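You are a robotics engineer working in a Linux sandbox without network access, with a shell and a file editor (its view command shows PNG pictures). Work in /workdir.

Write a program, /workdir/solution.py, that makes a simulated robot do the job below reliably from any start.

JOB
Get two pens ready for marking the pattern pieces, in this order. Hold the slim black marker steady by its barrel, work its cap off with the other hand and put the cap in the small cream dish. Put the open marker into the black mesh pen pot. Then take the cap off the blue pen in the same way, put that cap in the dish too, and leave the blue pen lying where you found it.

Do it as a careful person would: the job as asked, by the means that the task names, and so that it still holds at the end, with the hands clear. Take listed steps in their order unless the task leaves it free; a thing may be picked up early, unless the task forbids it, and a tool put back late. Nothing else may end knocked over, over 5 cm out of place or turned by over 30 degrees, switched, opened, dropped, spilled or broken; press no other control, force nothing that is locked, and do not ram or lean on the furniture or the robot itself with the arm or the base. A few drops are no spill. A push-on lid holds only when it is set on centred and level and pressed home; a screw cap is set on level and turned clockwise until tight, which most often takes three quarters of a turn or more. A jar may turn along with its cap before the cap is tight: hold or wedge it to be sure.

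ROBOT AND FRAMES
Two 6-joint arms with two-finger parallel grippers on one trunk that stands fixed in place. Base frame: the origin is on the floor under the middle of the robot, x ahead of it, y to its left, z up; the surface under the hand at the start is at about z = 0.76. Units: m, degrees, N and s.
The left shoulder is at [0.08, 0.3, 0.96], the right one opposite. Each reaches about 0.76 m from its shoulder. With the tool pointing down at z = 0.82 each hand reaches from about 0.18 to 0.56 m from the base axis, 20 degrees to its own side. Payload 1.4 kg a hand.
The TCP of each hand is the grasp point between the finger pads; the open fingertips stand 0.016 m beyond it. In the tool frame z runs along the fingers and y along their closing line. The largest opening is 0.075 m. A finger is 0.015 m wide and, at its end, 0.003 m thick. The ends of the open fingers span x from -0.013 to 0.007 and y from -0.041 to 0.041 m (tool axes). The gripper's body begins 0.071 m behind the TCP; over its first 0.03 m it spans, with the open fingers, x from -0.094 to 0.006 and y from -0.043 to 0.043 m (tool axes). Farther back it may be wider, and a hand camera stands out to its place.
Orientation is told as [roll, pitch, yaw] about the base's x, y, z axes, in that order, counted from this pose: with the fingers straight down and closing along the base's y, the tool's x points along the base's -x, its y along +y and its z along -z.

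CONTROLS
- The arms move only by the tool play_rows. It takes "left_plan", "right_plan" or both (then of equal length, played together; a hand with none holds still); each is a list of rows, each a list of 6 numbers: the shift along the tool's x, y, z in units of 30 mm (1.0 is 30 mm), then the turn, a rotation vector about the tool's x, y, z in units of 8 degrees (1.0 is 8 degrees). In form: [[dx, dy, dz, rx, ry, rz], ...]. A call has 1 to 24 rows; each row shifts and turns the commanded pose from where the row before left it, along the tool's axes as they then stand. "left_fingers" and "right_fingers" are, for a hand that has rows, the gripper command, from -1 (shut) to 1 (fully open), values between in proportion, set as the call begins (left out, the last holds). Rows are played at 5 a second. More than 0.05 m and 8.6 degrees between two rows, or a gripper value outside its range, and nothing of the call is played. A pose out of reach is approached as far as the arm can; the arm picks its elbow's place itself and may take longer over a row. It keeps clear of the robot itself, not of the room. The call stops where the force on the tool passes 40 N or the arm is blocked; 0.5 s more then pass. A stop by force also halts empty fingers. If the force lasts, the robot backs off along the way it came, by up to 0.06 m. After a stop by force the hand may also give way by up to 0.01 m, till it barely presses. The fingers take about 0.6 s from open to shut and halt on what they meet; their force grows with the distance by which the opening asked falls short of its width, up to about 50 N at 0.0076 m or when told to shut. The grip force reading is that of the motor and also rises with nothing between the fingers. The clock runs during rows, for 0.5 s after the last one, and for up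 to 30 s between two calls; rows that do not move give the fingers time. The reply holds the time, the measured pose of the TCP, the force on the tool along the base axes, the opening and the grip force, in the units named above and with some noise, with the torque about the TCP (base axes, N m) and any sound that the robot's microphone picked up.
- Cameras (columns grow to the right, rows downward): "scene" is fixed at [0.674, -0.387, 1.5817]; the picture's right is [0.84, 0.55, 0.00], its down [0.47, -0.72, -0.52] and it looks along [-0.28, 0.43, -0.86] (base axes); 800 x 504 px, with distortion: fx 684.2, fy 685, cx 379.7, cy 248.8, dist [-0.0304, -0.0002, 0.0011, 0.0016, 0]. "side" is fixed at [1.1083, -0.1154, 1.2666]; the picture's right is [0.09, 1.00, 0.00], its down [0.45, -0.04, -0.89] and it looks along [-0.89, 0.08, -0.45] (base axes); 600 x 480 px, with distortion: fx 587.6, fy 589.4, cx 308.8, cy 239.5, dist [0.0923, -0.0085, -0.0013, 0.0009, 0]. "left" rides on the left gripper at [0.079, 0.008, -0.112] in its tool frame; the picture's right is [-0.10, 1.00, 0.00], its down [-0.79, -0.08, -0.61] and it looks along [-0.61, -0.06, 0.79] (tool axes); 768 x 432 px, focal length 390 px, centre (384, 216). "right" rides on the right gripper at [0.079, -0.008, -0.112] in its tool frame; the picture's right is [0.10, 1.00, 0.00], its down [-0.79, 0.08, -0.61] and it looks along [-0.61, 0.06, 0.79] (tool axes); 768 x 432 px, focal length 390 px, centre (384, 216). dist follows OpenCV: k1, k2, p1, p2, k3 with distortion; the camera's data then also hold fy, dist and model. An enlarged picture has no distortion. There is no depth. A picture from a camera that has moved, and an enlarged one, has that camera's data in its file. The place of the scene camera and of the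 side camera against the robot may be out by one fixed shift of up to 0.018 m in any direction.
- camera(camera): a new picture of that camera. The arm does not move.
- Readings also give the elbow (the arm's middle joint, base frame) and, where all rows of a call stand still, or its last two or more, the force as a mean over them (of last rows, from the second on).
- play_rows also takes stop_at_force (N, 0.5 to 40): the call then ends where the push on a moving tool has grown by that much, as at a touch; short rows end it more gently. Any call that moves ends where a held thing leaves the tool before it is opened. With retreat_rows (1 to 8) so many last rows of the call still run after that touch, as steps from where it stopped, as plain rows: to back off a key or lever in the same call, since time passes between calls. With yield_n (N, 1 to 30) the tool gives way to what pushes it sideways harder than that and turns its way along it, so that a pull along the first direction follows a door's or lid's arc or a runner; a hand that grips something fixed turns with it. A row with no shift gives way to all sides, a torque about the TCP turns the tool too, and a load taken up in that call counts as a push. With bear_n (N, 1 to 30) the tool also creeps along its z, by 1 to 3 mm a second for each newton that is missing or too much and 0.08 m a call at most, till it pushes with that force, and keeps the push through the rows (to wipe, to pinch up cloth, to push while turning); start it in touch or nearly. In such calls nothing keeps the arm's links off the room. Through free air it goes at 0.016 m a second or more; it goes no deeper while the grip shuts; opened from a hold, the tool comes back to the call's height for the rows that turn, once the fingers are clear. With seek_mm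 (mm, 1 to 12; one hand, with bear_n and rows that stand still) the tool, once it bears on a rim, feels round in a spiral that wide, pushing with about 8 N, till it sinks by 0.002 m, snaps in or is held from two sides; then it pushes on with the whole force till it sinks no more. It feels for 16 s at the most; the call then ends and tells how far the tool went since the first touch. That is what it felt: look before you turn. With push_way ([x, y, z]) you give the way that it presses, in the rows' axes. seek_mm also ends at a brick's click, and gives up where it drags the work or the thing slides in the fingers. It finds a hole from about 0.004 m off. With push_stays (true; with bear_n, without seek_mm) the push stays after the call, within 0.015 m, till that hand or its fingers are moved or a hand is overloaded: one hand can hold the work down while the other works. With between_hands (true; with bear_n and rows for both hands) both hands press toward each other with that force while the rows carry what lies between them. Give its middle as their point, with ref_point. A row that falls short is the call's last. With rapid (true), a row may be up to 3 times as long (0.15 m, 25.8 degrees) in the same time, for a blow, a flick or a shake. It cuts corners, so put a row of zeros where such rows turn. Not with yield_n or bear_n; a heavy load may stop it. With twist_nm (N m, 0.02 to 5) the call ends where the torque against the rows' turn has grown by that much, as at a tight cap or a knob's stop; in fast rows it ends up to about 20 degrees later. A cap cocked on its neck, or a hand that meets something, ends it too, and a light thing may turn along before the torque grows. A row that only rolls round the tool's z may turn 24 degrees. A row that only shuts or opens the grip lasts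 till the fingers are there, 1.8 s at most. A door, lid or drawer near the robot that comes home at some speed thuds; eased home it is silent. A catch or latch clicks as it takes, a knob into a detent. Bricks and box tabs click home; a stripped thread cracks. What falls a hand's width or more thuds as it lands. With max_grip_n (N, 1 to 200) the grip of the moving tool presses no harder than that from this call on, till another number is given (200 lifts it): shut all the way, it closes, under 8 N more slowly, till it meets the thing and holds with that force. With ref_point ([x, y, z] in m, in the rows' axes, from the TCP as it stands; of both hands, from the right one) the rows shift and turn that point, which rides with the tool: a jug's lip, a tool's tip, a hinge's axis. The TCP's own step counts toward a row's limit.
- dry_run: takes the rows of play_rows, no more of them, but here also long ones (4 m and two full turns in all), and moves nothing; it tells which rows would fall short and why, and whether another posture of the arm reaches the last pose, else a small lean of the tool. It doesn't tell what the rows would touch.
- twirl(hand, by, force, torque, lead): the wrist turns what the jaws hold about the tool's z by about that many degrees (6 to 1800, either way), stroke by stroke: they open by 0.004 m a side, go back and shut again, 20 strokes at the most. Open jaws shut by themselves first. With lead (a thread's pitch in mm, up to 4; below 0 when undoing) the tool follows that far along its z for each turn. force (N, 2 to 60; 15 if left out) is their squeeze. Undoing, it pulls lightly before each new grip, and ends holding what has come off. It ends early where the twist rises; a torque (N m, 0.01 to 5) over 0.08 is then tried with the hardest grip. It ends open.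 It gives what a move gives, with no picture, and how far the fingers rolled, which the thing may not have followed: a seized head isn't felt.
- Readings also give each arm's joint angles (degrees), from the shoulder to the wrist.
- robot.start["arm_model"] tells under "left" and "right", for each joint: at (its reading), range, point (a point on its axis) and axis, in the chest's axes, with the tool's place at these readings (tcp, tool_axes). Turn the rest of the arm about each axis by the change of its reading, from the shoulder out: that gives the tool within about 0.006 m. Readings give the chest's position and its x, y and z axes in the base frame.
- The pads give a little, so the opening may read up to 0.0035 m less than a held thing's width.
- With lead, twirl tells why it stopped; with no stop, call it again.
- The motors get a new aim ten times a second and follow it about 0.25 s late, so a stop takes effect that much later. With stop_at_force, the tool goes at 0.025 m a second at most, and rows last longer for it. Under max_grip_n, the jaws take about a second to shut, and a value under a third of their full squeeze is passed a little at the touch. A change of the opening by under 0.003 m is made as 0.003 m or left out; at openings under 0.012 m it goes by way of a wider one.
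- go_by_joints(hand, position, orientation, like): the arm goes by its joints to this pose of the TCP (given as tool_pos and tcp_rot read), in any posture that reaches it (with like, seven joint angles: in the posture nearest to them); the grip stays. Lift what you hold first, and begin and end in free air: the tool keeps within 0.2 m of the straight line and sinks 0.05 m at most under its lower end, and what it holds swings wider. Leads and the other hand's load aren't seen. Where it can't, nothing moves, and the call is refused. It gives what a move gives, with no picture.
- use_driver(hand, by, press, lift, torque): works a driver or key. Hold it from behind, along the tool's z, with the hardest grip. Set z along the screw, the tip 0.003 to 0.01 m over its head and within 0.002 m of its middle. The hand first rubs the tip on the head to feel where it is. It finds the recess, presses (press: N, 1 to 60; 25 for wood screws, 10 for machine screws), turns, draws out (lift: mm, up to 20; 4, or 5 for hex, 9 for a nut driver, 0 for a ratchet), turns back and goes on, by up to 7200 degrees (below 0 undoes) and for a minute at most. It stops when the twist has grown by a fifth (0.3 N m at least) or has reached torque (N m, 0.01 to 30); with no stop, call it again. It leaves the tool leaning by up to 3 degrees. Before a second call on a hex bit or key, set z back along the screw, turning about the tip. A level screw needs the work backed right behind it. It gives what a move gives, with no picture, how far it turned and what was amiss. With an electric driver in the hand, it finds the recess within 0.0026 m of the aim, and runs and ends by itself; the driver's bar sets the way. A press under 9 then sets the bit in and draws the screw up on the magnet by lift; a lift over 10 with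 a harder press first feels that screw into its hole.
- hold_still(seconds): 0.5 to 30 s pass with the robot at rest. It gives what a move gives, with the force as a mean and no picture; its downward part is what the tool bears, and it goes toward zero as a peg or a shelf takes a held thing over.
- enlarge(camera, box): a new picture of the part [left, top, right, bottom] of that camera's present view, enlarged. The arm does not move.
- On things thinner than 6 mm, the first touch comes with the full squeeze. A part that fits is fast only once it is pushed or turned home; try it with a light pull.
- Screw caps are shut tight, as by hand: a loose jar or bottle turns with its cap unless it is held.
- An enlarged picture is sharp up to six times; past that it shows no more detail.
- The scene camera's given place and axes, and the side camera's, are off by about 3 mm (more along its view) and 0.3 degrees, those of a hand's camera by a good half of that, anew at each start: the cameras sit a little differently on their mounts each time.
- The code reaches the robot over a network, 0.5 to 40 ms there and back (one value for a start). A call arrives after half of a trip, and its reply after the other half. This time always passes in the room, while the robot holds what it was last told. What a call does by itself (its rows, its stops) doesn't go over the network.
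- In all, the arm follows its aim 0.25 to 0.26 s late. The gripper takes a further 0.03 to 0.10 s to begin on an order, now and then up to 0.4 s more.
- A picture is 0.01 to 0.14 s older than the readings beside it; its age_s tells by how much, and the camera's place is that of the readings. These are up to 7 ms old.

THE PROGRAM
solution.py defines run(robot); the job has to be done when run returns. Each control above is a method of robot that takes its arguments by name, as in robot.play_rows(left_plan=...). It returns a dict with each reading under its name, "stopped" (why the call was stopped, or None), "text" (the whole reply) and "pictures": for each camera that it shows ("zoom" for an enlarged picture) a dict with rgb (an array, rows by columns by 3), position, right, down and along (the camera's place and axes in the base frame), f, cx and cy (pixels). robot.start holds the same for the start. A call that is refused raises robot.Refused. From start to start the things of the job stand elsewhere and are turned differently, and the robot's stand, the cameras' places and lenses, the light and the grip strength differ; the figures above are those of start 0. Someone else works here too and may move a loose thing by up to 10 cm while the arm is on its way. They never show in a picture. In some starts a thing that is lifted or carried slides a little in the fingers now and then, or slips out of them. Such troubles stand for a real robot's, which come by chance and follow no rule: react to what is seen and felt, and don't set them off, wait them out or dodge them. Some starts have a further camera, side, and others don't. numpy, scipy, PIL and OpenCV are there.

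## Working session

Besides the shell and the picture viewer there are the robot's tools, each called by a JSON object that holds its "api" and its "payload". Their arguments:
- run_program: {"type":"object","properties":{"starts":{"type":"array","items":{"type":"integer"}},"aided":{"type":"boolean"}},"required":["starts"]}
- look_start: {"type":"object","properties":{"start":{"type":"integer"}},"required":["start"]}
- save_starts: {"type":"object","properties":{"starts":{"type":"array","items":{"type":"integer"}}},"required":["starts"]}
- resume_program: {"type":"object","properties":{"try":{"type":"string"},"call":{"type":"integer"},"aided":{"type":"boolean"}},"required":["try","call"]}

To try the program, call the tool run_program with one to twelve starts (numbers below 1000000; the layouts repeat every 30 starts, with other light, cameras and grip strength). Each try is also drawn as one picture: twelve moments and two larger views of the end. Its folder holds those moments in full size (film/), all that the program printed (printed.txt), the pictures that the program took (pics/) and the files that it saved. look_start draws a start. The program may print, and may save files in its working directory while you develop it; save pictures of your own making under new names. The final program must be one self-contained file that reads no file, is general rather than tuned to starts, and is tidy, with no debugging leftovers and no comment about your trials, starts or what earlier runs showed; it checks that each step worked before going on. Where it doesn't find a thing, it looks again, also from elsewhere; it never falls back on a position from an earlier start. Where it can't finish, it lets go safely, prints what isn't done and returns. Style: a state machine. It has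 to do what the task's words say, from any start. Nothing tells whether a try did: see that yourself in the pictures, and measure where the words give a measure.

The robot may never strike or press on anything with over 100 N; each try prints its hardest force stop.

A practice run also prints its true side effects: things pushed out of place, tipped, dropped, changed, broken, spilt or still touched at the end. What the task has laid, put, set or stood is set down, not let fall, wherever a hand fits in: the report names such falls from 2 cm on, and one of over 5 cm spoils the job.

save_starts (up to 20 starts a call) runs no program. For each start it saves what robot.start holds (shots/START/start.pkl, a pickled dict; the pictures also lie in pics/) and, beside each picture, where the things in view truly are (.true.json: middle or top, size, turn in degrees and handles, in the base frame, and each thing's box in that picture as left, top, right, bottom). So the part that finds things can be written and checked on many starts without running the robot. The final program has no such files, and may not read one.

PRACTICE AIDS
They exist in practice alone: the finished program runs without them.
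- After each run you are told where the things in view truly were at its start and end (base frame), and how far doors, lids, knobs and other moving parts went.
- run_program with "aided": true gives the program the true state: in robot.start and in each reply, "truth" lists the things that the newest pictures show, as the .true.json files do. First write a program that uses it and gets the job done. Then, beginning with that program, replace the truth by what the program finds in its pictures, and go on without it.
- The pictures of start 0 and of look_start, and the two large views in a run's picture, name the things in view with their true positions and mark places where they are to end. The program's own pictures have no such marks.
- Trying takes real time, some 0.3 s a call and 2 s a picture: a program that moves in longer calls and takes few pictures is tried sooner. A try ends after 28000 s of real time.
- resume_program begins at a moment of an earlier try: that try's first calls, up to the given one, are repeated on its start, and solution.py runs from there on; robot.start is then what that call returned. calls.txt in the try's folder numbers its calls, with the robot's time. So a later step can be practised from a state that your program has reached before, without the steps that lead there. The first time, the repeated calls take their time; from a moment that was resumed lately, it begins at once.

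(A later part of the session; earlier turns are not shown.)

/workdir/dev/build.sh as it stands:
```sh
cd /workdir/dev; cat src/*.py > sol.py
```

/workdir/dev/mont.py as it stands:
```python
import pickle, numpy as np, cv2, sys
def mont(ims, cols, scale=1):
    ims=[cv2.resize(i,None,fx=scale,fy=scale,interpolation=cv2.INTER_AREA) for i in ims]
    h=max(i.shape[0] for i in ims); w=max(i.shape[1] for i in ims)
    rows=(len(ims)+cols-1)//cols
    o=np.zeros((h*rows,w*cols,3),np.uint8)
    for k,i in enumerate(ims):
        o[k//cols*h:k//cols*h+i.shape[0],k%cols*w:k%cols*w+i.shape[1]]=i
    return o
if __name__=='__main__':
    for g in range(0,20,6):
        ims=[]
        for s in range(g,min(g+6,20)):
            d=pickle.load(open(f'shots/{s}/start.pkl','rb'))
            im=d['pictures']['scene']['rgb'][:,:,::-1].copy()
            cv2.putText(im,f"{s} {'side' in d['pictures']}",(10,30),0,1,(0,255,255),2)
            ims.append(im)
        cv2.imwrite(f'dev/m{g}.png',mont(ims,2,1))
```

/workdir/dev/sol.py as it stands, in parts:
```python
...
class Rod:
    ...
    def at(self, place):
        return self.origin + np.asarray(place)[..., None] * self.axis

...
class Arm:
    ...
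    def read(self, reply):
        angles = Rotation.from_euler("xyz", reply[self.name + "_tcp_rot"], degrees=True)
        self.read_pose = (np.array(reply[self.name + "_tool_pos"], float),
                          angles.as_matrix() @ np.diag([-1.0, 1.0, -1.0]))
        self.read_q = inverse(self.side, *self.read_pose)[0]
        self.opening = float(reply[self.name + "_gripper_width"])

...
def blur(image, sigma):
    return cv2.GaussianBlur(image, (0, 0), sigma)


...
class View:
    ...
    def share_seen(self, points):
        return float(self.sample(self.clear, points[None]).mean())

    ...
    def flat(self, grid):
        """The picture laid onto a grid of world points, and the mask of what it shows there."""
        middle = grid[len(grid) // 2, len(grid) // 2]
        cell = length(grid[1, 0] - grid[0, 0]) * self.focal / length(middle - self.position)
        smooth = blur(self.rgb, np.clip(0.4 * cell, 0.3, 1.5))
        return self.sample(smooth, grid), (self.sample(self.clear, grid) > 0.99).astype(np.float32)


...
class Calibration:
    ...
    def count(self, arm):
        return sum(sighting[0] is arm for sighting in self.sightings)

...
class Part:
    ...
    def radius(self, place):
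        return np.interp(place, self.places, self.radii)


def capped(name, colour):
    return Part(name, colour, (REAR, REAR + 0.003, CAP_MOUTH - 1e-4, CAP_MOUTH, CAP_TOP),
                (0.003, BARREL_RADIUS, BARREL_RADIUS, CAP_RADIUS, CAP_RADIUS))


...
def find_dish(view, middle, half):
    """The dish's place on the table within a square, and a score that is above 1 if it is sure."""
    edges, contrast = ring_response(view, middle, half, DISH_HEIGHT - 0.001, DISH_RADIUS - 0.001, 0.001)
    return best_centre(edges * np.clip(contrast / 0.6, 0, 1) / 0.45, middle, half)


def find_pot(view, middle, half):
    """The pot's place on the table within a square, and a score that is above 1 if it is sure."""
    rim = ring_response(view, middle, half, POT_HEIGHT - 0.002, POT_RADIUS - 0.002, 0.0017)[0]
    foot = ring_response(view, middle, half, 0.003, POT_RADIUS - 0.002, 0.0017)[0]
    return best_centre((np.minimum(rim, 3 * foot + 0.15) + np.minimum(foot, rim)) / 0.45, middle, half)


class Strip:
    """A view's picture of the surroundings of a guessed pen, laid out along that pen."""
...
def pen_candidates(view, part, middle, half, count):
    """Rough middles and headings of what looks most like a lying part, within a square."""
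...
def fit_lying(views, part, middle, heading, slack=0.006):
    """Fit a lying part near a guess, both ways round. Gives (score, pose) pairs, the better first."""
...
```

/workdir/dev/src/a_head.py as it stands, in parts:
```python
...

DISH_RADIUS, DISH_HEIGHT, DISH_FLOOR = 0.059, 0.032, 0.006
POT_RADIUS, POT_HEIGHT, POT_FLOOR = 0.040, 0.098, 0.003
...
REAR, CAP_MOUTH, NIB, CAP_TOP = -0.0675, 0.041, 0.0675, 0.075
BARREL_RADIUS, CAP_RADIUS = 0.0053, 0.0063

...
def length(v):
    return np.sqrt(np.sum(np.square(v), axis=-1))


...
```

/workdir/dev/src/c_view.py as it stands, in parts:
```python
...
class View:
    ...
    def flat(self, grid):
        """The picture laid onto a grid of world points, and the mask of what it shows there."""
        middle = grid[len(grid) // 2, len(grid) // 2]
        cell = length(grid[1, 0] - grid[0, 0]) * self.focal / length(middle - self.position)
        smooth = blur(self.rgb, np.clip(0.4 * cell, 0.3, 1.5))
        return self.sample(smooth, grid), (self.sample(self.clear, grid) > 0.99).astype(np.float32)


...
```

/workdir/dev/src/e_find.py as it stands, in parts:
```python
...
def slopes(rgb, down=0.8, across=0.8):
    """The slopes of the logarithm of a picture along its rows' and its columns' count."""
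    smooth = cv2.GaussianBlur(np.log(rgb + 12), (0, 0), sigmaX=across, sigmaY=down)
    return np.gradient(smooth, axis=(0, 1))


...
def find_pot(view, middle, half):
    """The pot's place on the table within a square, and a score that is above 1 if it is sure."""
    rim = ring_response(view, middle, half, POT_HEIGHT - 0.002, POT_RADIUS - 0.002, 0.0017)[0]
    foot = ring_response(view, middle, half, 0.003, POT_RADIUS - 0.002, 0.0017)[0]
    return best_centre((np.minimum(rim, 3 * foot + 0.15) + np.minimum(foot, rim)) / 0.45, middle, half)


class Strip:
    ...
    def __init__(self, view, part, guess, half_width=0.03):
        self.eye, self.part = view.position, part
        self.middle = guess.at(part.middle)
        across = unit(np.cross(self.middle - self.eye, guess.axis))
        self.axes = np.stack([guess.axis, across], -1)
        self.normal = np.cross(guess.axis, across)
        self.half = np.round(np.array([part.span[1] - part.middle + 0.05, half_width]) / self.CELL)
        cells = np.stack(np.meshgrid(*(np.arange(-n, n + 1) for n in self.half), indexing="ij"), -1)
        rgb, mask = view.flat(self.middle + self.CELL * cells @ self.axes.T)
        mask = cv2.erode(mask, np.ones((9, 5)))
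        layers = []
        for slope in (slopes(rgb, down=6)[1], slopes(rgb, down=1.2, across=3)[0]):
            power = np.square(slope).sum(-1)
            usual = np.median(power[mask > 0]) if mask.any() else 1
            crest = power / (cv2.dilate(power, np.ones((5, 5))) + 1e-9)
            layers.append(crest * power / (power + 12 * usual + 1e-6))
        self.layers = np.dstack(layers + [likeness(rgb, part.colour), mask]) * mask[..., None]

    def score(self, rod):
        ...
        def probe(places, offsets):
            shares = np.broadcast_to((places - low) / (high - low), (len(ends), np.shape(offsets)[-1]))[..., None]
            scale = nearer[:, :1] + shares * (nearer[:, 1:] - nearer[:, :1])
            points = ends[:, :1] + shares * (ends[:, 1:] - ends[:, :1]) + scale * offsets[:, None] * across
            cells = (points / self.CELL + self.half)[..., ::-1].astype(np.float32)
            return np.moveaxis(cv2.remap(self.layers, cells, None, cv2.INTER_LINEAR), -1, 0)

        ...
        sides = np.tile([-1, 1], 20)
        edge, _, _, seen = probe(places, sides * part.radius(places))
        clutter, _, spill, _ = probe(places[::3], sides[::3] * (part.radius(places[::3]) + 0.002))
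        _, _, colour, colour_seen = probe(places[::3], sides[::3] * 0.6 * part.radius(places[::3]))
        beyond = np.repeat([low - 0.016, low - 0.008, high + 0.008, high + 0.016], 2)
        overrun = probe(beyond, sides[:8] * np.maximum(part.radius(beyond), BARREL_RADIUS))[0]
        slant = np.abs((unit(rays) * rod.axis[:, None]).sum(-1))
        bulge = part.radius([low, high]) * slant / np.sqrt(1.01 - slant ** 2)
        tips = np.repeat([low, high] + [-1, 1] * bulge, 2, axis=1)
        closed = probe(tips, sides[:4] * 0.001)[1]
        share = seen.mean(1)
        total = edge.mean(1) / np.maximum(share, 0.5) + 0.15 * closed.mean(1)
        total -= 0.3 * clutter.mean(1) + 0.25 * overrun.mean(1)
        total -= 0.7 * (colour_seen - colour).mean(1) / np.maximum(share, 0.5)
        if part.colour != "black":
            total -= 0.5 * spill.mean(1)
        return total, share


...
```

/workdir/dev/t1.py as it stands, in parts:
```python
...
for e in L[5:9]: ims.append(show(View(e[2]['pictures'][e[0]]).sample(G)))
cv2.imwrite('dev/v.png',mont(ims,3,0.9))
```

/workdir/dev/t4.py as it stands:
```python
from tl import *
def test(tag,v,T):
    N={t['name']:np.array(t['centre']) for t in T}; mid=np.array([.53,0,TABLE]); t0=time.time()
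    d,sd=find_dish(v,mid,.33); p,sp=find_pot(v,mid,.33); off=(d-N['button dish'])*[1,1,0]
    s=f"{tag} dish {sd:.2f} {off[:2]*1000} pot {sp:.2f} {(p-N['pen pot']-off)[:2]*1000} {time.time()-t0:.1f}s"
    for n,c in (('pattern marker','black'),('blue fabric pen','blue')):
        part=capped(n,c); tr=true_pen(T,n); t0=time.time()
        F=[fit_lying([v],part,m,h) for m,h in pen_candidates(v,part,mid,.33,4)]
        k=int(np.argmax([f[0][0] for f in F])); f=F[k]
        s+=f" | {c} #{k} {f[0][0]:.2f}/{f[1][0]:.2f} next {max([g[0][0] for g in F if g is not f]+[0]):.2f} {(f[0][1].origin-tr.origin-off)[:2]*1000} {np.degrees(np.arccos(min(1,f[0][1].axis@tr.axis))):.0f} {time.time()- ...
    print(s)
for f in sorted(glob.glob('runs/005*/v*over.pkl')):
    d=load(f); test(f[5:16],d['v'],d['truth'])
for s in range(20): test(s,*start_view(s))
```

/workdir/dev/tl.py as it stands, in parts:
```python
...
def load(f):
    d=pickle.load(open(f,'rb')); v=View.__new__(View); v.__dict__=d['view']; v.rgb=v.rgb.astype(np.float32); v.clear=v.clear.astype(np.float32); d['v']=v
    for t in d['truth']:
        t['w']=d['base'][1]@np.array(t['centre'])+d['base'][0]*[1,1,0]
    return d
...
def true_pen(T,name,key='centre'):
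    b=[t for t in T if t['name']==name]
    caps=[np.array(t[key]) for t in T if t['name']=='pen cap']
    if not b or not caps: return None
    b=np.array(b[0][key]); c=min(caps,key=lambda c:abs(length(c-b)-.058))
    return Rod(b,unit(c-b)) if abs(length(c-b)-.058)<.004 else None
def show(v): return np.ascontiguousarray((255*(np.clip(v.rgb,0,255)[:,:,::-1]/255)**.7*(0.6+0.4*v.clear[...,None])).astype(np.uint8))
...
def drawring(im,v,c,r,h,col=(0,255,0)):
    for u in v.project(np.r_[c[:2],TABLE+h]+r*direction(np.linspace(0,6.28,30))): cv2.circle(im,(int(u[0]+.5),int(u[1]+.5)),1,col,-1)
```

```bash
cd /workdir; sed -i 's|middle = grid\[len(grid) // 2, len(grid) // 2\]|middle = grid[grid.shape[0] // 2, grid.shape[1] // 2]|' dev/src/c_view.py; sh dev/build.sh; python3 dev/t4.py
```

```text
005_start0/ dish 1.23 [4. 9.] pot 2.74 [ 1. -6.] 1.4s | black #0 0.50/0.46 next 0.44 [ 0.9 -1.9] 1 1.7s | blue #0 0.57/0.49 next 0.22 [ 1.1 -3.1] 1 1.4s
005_start9/ dish 1.33 [5. 2.] pot 2.73 [ 2. -5.] 1.4s | black #0 0.64/0.59 next 0.45 [-5.2 -1.3] 178 1.9s | blue #0 0.59/0.45 next 0.43 [ 1.  -4.4] 1 1.8s
0 dish 1.19 [ 3. 10.] pot 2.38 [ 2. -6.] 1.4s | black #0 0.58/0.50 next 0.49 [ 0.6 -2.3] 1 1.6s | blue #0 0.47/0.47 next 0.21 [  7.7 -12.4] 179 1.4s
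1 dish 1.08 [ -5. -16.] pot 2.26 [ 1. -4.] 1.2s | black #3 0.51/0.46 next 0.48 [ 158.  -115.8] 91 1.7s | blue #0 0.49/0.35 next 0.01 [ -2.7 -10.7] 1 1.7s
2 dish 1.11 [-4. 14.] pot 2.62 [ 1. -4.] 1.3s | black #0 0.59/0.50 next 0.46 [ 2.4 -5.2] 1 1.8s | blue #0 0.53/0.49 next 0.27 [-0.8 -5. ] 1 1.5s
3 dish 1.09 [-12.   3.] pot 2.52 [ 3. -5.] 1.3s | black #0 0.59/0.54 next 0.46 [-3.2  6.5] 179 1.7s | blue #0 0.69/0.55 next 0.25 [ 3.5 -7.5] 1 1.5s
4 dish 1.20 [-5.  7.] pot 2.77 [ 1. -5.] 1.2s | black #0 0.62/0.57 next 0.45 [-6.4  3.4] 179 1.4s | blue #0 0.42/0.37 next 0.15 [  6.3 -10.8] 179 1.6s
5 dish 1.04 [-6.  4.] pot 2.98 [-10.  -8.] 1.5s | black #1 0.66/0.61 next 0.61 [-9.6  9.3] 179 1.5s | blue #0 0.59/0.50 next 0.16 [-12.6  -8.8] 1 1.8s
6 dish 1.34 [-2. 10.] pot 2.69 [3. 1.] 1.4s | black #0 0.63/0.56 next 0.54 [1.5 1.6] 1 1.8s | blue #0 0.62/0.49 next 0.26 [-1.5 -1.7] 1 1.7s
7 dish 1.38 [-7. -5.] pot 3.01 [-1. -0.] 1.0s | black #0 0.58/0.56 next 0.50 [-8.9  6.6] 179 1.4s | blue #0 0.61/0.50 next 0.20 [ 1.6 -3. ] 1 1.3s
8 dish 1.05 [-3.  2.] pot 2.92 [-1.  0.] 1.1s | black #0 0.54/0.51 next 0.46 [-11.6   7.6] 179 1.5s | blue #0 0.52/0.45 next 0.00 [-5.6  0.8] 1 1.3s
9 dish 1.40 [6. 3.] pot 2.70 [ 2. -6.] 1.2s | black #0 0.58/0.51 next 0.46 [-1.8  2.7] 177 1.7s | blue #0 0.46/0.43 next 0.31 [ 12.7 -17.7] 178 1.5s
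10 dish 1.32 [ 0. -5.] pot 2.52 [3. 1.] 1.5s | black #0 0.80/0.71 next 0.46 [0.8 3.8] 1 2.1s | blue #0 0.44/0.38 next 0.18 [ 6. -1.] 1 1.8s
11 dish 1.20 [-14.  10.] pot 2.69 [ 1. -4.] 1.4s | black #0 0.55/0.55 next 0.47 [-1.  -4.4] 1 2.0s | blue #0 0.61/0.45 next 0.07 [ 0.6 -4.9] 1 1.7s
12 dish 1.25 [0. 4.] pot 2.57 [-1. -5.] 1.4s | black #0 0.52/0.48 next 0.46 [-3.5 -1.2] 1 1.8s | blue #0 0.57/0.47 next 0.23 [-3.6 -3.8] 1 1.4s
13 dish 1.25 [ 15. -11.] pot 2.72 [ 0. -2.] 1.3s | black #0 0.82/0.72 next 0.38 [1.1 1.6] 1 2.0s | blue #0 0.35/0.31 next 0.01 [ 6.8 -7.9] 178 1.6s
14 dish 1.00 [-15.  -5.] pot 2.46 [ 4. -8.] 1.1s | black #0 0.58/0.58 next 0.45 [5.2 6.7] 179 1.8s | blue #0 0.61/0.46 next 0.09 [ 2.7 -7.9] 1 1.7s
15 dish 1.08 [-5. -5.] pot 2.52 [-4. -1.] 1.2s | black #0 0.60/0.54 next 0.43 [-9.1  9. ] 179 1.7s | blue #0 0.72/0.58 next 0.10 [-3.4 -2.1] 1 1.6s
16 dish 1.15 [-4.  5.] pot 2.32 [ 5. -2.] 1.5s | black #0 0.56/0.54 next 0.43 [-3.  -0.5] 1 1.8s | blue #0 0.53/0.45 next 0.19 [ 2.7 -7.8] 1 1.7s
17 dish 1.09 [-9.  2.] pot 2.68 [ 4. -3.] 1.5s | black #0 0.63/0.61 next 0.44 [12.   4.4] 1 1.6s | blue #0 0.60/0.41 next 0.04 [ 3.9 -5.6] 1 1.6s
18 dish 1.04 [-3.  2.] pot 2.57 [-6.  3.] 1.5s | black #0 0.54/0.51 next 0.49 [-18.3  13.2] 179 1.8s | blue #0 0.61/0.52 next 0.20 [-8.7  2.6] 1 1.4s
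19 dish 1.26 [-4.  0.] pot 2.93 [ 4. -4.] 1.4s | black #0 0.68/0.58 next 0.44 [4.  8.4] 179 1.9s | blue #0 0.65/0.48 next 0.08 [ 2.4 -3.4] 1 1.7s
```

```bash
cd /workdir; cat > dev/t5.py <<'E'
from tl import *
ims=[]
for f in sorted(glob.glob('runs/005*/v*.pkl')):
    d=load(f); v=d['v']
    if int(f.split('/v')[1][:3])<33 and 'over' not in f: continue
    for n,c in (('pattern marker','black'),('blue fabric pen','blue')):
        part=capped(n,c); tr=true_pen(d['truth'],n,'w')
        if tr is None or v.share_seen(tr.at(np.linspace(-.06,.07,9)))<.8: continue
        m,h=pen_candidates(v,part,tr.origin,.02,1)[0]; F=fit_lying([v],part,m,h); sc,rod=max(F,key=lambda f:f[1].axis@tr.axis)
        S=Strip(v,part,rod,0.015)
        cells = np.stack(np.meshgrid(*(np.arange(-n, n + 1) for n in S.half), indexing="ij"), -1)
        rgb,_=v.flat(S.middle+S.CELL*cells@S.axes.T)
        a=(255*(rgb[:,:,::-1].clip(0,255)/255)**.6).astype(np.uint8); b=(S.layers[...,[1,0,0]]*255).astype(np.uint8)
        for s in np.linspace(*part.span,15):
            for sg in(-1,1): b[int((s-part.middle)/S.CELL+S.half[0]),int(round(sg*part.radius(s)/S.CELL+S.half[1]))]=(0,0,255)
        im=np.ascontiguousarray(np.vstack([a,b]).transpose(1,0,2)); cv2.putText(im,f[9:]+' %.2f'%sc,(0,12),0,.4,(0,255,255)); ims.append(im)
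cv2.imwrite('dev/v.png',mont(ims[:13],1))
ims=[]
for f in sorted(glob.glob('runs/005*/v*zoom.pkl')):
    d=load(f); v=d['v']; im=show(v)
    if d['point'][2]>.8: c,s=find_pot(v,d['point'],.05); drawring(im,v,c,.04,.098); drawring(im,v,c,.04,0.); ims.append(im)
    elif d['point'][2]>.77: c,s=find_dish(v,d['point'],.05); drawring(im,v,c,.059,.031); ims.append(im)
cv2.imwrite('dev/v2.png',mont([i[:,150:650] for i in ims],4,.8))
E
python3 dev/t5.py
```

```text
(no output)
```

View /workdir/dev/v.png

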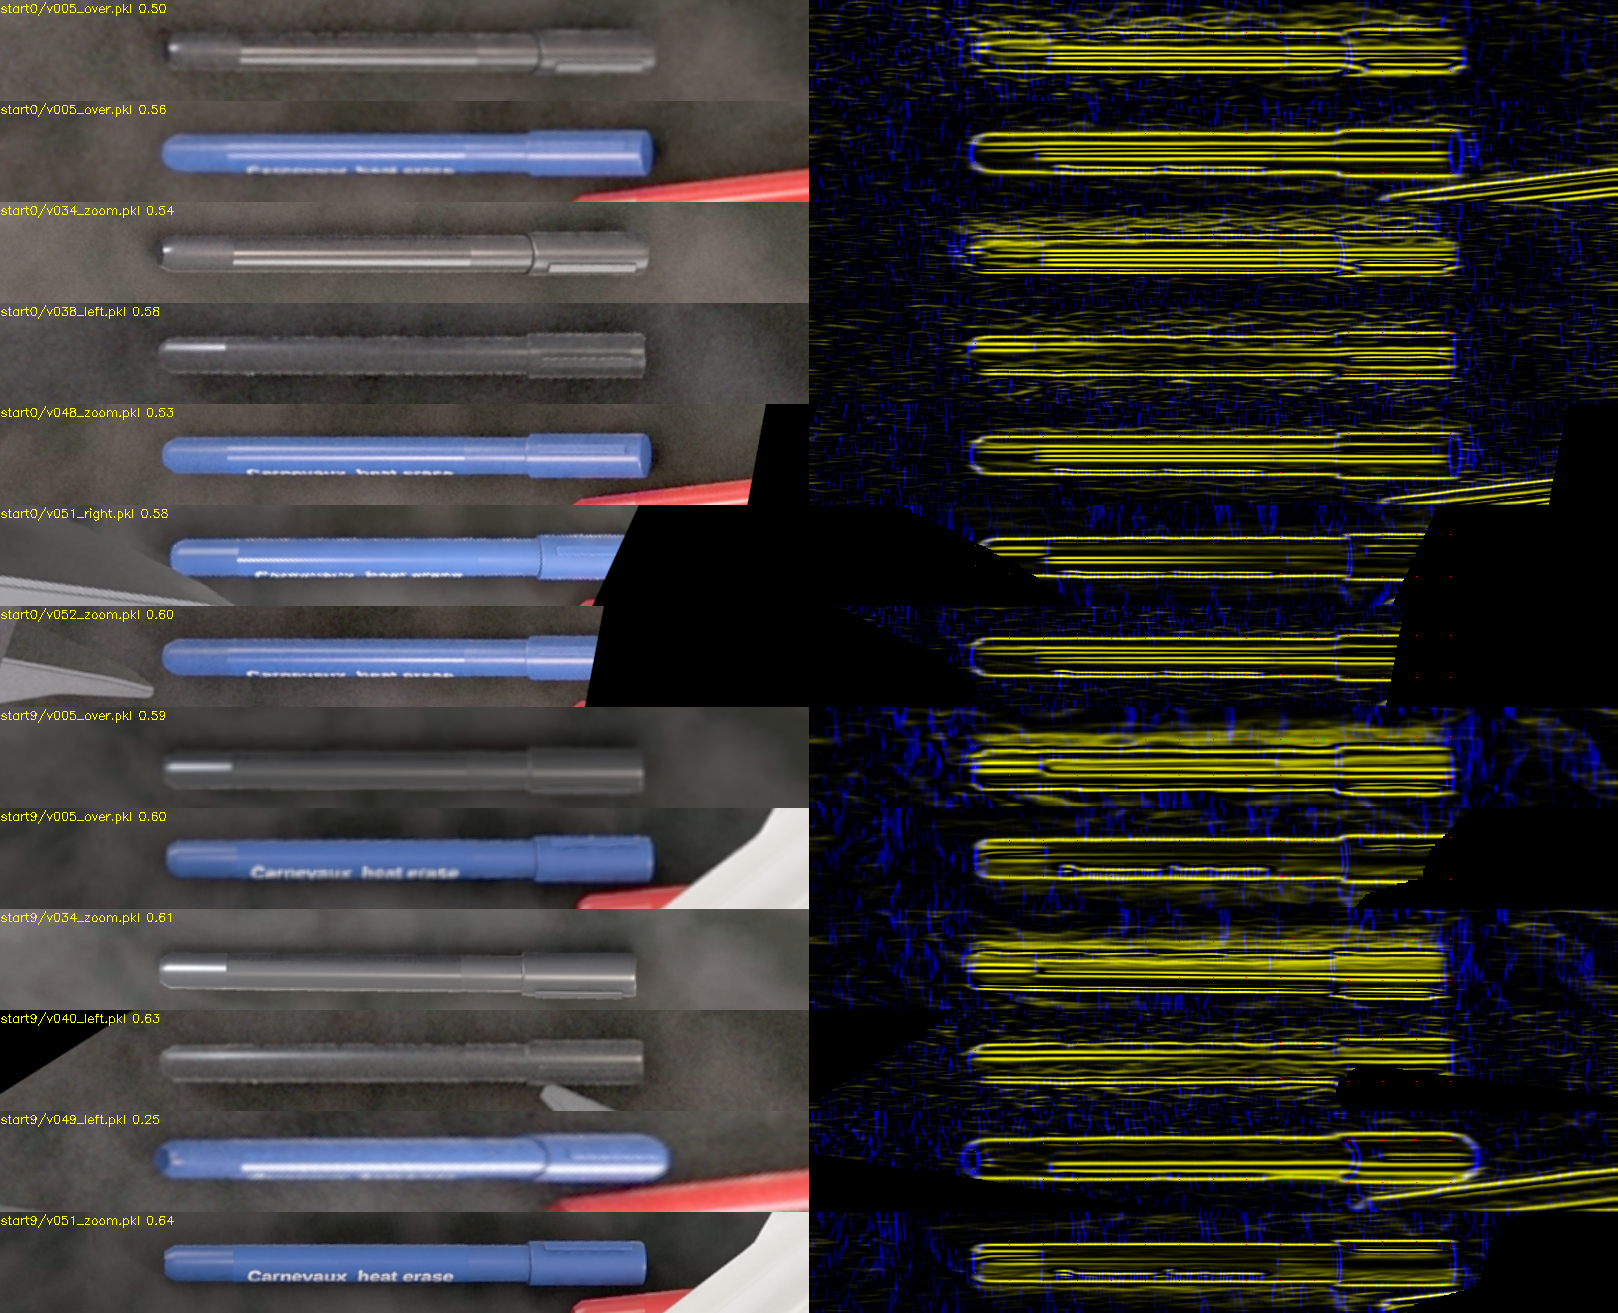

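View /workdir/dev/v2.png

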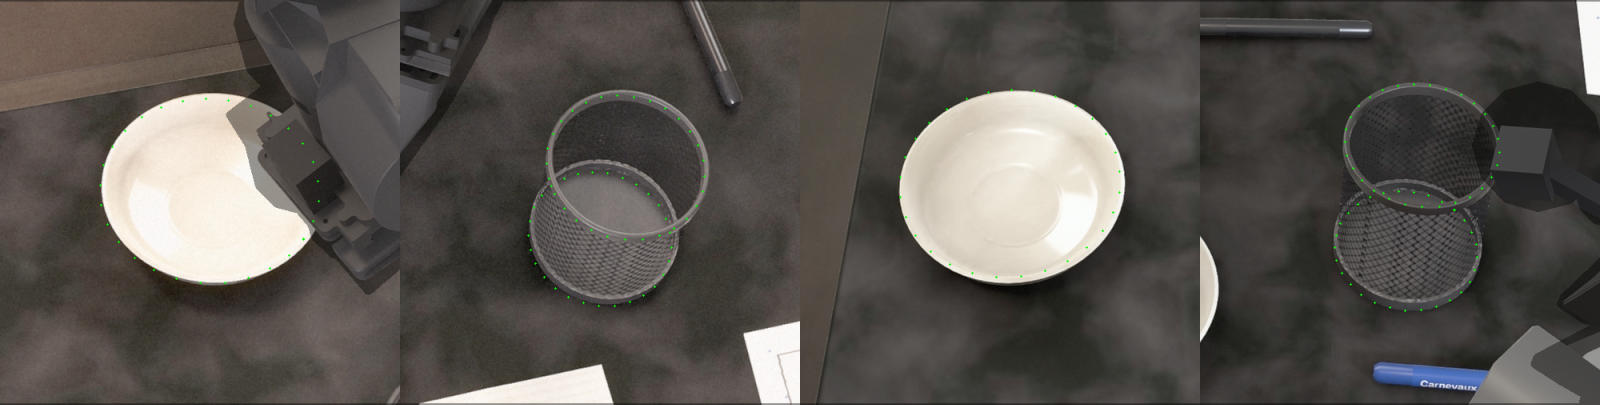

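```bash
cd /workdir; cat > dev/ed.py <<'E'
def sub(f,*pairs):
    p='/workdir/dev/src/'+f; s=open(p).read()
    for a,b in zip(pairs[::2],pairs[1::2]):
        assert s.count(a)==1,(f,s.count(a),a)
        s=s.replace(a,b)
    open(p,'w').write(s)
E
python3 - <<'E'
import sys; sys.path.insert(0,'dev')
from ed import sub
sub('a_head.py','0.0053, 0.0063','0.0056, 0.0066','= 0.059, 0.032','= 0.061, 0.032')
sub('e_find.py','''        layers = []
        for slope in (slopes(rgb, down=6)[1], slopes(rgb, down=1.2, across=3)[0]):
            power = np.square(slope).sum(-1)
            usual = np.median(power[mask > 0]) if mask.any() else 1
            crest = power / (cv2.dilate(power, np.ones((5, 5))) + 1e-9)
            layers.append(crest * power / (power + 12 * usual + 1e-6))
''','''        grain = blur(np.square(slopes(rgb)[0]).sum(-1), 2)
        layers = []
        for slope, window, rough in ((slopes(rgb, down=6)[1], (1, 11), grain),
                                     (slopes(rgb, down=1.2, across=3)[0], (13, 1), 0)):
            size = cv2.morphologyEx(length(slope), cv2.MORPH_TOPHAT, np.ones(window))
            usual = np.median(size[mask > 0]) if mask.any() else 1
            crest = size / (cv2.dilate(size, np.ones(np.minimum(window, 5))) + 1e-9)
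            layers.append(np.square(crest * size) / (size ** 2 + 20 * usual ** 2 + rough + 1e-4))
''','0.003, POT_RADIUS - 0.002','0.006, POT_RADIUS - 0.002','''        tips = np.repeat([low, high] + [-1, 1] * bulge, 2, axis=1)
        closed = probe(tips, sides[:4] * 0.001)[1]
        share = seen.mean(1)
        total = edge.mean(1) / np.maximum(share, 0.5) + 0.15 * closed.mean(1)
''','''        steps = [low, high] + [-1, 1] * bulge
        if low < CAP_MOUTH < CAP_TOP == high:
            away = np.sign((rays[:, 1] * rod.axis).sum(-1))
            steps = np.c_[steps, CAP_MOUTH + away * bulge[:, 1]]
        steps = steps[..., None] + [-0.0008, 0, 0.0008]
        closed = probe(steps.reshape(len(steps), -1), np.zeros(steps[0].size))[1]
        share = seen.mean(1)
        total = edge.mean(1) / np.maximum(share, 0.5) + 0.3 * closed.reshape(steps.shape).max(2).mean(1)
''')
E
sh dev/build.sh; python3 dev/t4.py
```

```text
005_start0/ dish 2.03 [4. 6.] pot 2.67 [ 1. -3.] 1.6s | black #0 0.87/0.65 next 0.59 [0.2 2.2] 1 2.1s | blue #0 1.02/0.60 next 0.33 [ 1.3 -1.2] 1 1.9s
005_start9/ dish 2.04 [ 6. -1.] pot 2.71 [ 1. -2.] 1.5s | black #0 1.01/0.74 next 0.47 [2.3 0.4] 1 2.1s | blue #0 1.02/0.53 next 0.63 [ 0.2 -2.1] 1 1.8s
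0 dish 1.97 [4. 6.] pot 2.37 [ 1. -2.] 1.6s | black #0 0.69/0.56 next 0.60 [0.1 0.9] 1 1.9s | blue #0 0.75/0.50 next 0.30 [-0.2  0.6] 1 2.0s
1 dish 1.56 [-11. -21.] pot 2.27 [7. 2.] 1.4s | black #0 0.62/0.55 next 0.57 [4.5 4.9] 1 1.7s | blue #0 0.80/0.45 next 0.12 [ 2.9 -4.6] 1 1.5s
2 dish 1.94 [-4. 10.] pot 2.60 [ 2. -1.] 1.3s | black #0 0.62/0.61 next 0.59 [ 3.  -2.6] 1 1.6s | blue #0 0.79/0.50 next 0.31 [ 0.1 -1.7] 1 1.7s
3 dish 1.89 [-12.  -1.] pot 2.52 [ 4. -1.] 1.5s | black #0 0.78/0.68 next 0.50 [2.2 2.4] 1 1.5s | blue #0 0.94/0.69 next 0.38 [ 3.  -2.9] 1 1.6s
4 dish 2.07 [-4.  3.] pot 2.74 [ 1. -1.] 1.4s | black #0 0.84/0.60 next 0.48 [-0.4  2.3] 1 2.1s | blue #0 0.69/0.47 next 0.24 [-1.2 -0.8] 1 1.8s
5 dish 1.73 [-18.  -1.] pot 2.78 [ 4. -1.] 1.5s | black #0 0.75/0.60 next 0.62 [3.3 1.8] 1 2.1s | blue #0 0.80/0.56 next 0.23 [ 0.7 -4.3] 1 1.8s
6 dish 1.92 [-2.  8.] pot 2.69 [ 2. -0.] 1.4s | black #0 0.71/0.57 next 0.62 [1.4 2.8] 1 1.9s | blue #0 0.82/0.52 next 0.25 [-1.  -0.1] 1 1.7s
7 dish 2.05 [-6. -7.] pot 2.93 [0. 1.] 1.4s | black #0 1.00/0.72 next 0.50 [1.3 2. ] 1 1.6s | blue #0 1.05/0.66 next 0.33 [ 0.1 -0.4] 1 1.3s
8 dish 1.89 [-8.  5.] pot 2.92 [ 4. -3.] 1.1s | black #0 0.74/0.71 next 0.51 [4.8 1.2] 1 1.6s | blue #0 0.74/0.44 next 0.00 [ 0.8 -3.6] 1 1.7s
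9 dish 2.03 [ 6. -2.] pot 2.68 [ 1. -1.] 1.2s | black #0 0.65/0.65 next 0.50 [3.  1.9] 1 2.1s | blue #0 0.59/0.44 next 0.41 [-1.   0.6] 1 1.7s
10 dish 1.99 [ 2. -6.] pot 2.56 [1. 3.] 1.5s | black #0 0.83/0.80 next 0.49 [-10.7   4.8] 178 2.0s | blue #0 0.89/0.51 next 0.28 [2.9 0.6] 1 1.8s
11 dish 1.96 [-14.   7.] pot 2.74 [ 1. -1.] 1.5s | black #0 0.91/0.68 next 0.49 [0.5 1.4] 1 1.9s | blue #0 0.99/0.69 next 0.40 [ 0.2 -1.3] 1 1.6s
12 dish 1.95 [-3.  2.] pot 2.58 [ 2. -3.] 1.4s | black #0 0.71/0.63 next 0.53 [0.  1.9] 1 1.9s | blue #0 0.81/0.62 next 0.29 [-0.8 -2.1] 1 1.6s
13 dish 2.04 [ 12. -10.] pot 2.73 [ 1. -1.] 1.2s | black #0 0.91/0.71 next 0.47 [3.2 1.4] 1 1.9s | blue #0 0.49/0.35 next 0.03 [ 2.5 -2.3] 1 1.8s
14 dish 1.67 [-13.  -9.] pot 2.34 [ 3. -2.] 1.5s | black #0 0.68/0.63 next 0.49 [2.1 1.2] 1 2.0s | blue #0 0.79/0.51 next 0.24 [ 1.8 -4.4] 1 1.7s
15 dish 2.01 [-9. -5.] pot 2.54 [ 1. -1.] 1.5s | black #0 0.83/0.70 next 0.63 [-0.5  1.4] 1 1.9s | blue #0 0.94/0.65 next 0.00 [ 0.3 -1.7] 1 1.7s
16 dish 1.73 [-7.  2.] pot 2.34 [8. 1.] 1.3s | black #0 0.68/0.64 next 0.50 [3.6 1.1] 1 1.9s | blue #0 0.72/0.47 next 0.17 [ 6.4 -4.5] 1 1.7s
17 dish 1.91 [-5.  1.] pot 2.62 [ 2. -0.] 1.4s | black #0 0.71/0.64 next 0.39 [0.4 1.6] 1 1.9s | blue #0 0.83/0.51 next 0.14 [-0.8 -3.2] 1 1.9s
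18 dish 1.77 [-12.   6.] pot 2.55 [ 4. -1.] 1.5s | black #0 0.76/0.69 next 0.48 [1.  3.2] 1 2.1s | blue #0 0.96/0.67 next 0.35 [ 1.4 -2.4] 1 1.7s
19 dish 2.04 [-1. -1.] pot 2.83 [ 2. -1.] 1.5s | black #0 0.74/0.67 next 0.48 [ 1.1 -0.2] 1 2.0s | blue #0 0.73/0.52 next 0.36 [ 0.3 -2.1] 1 1.7s
```

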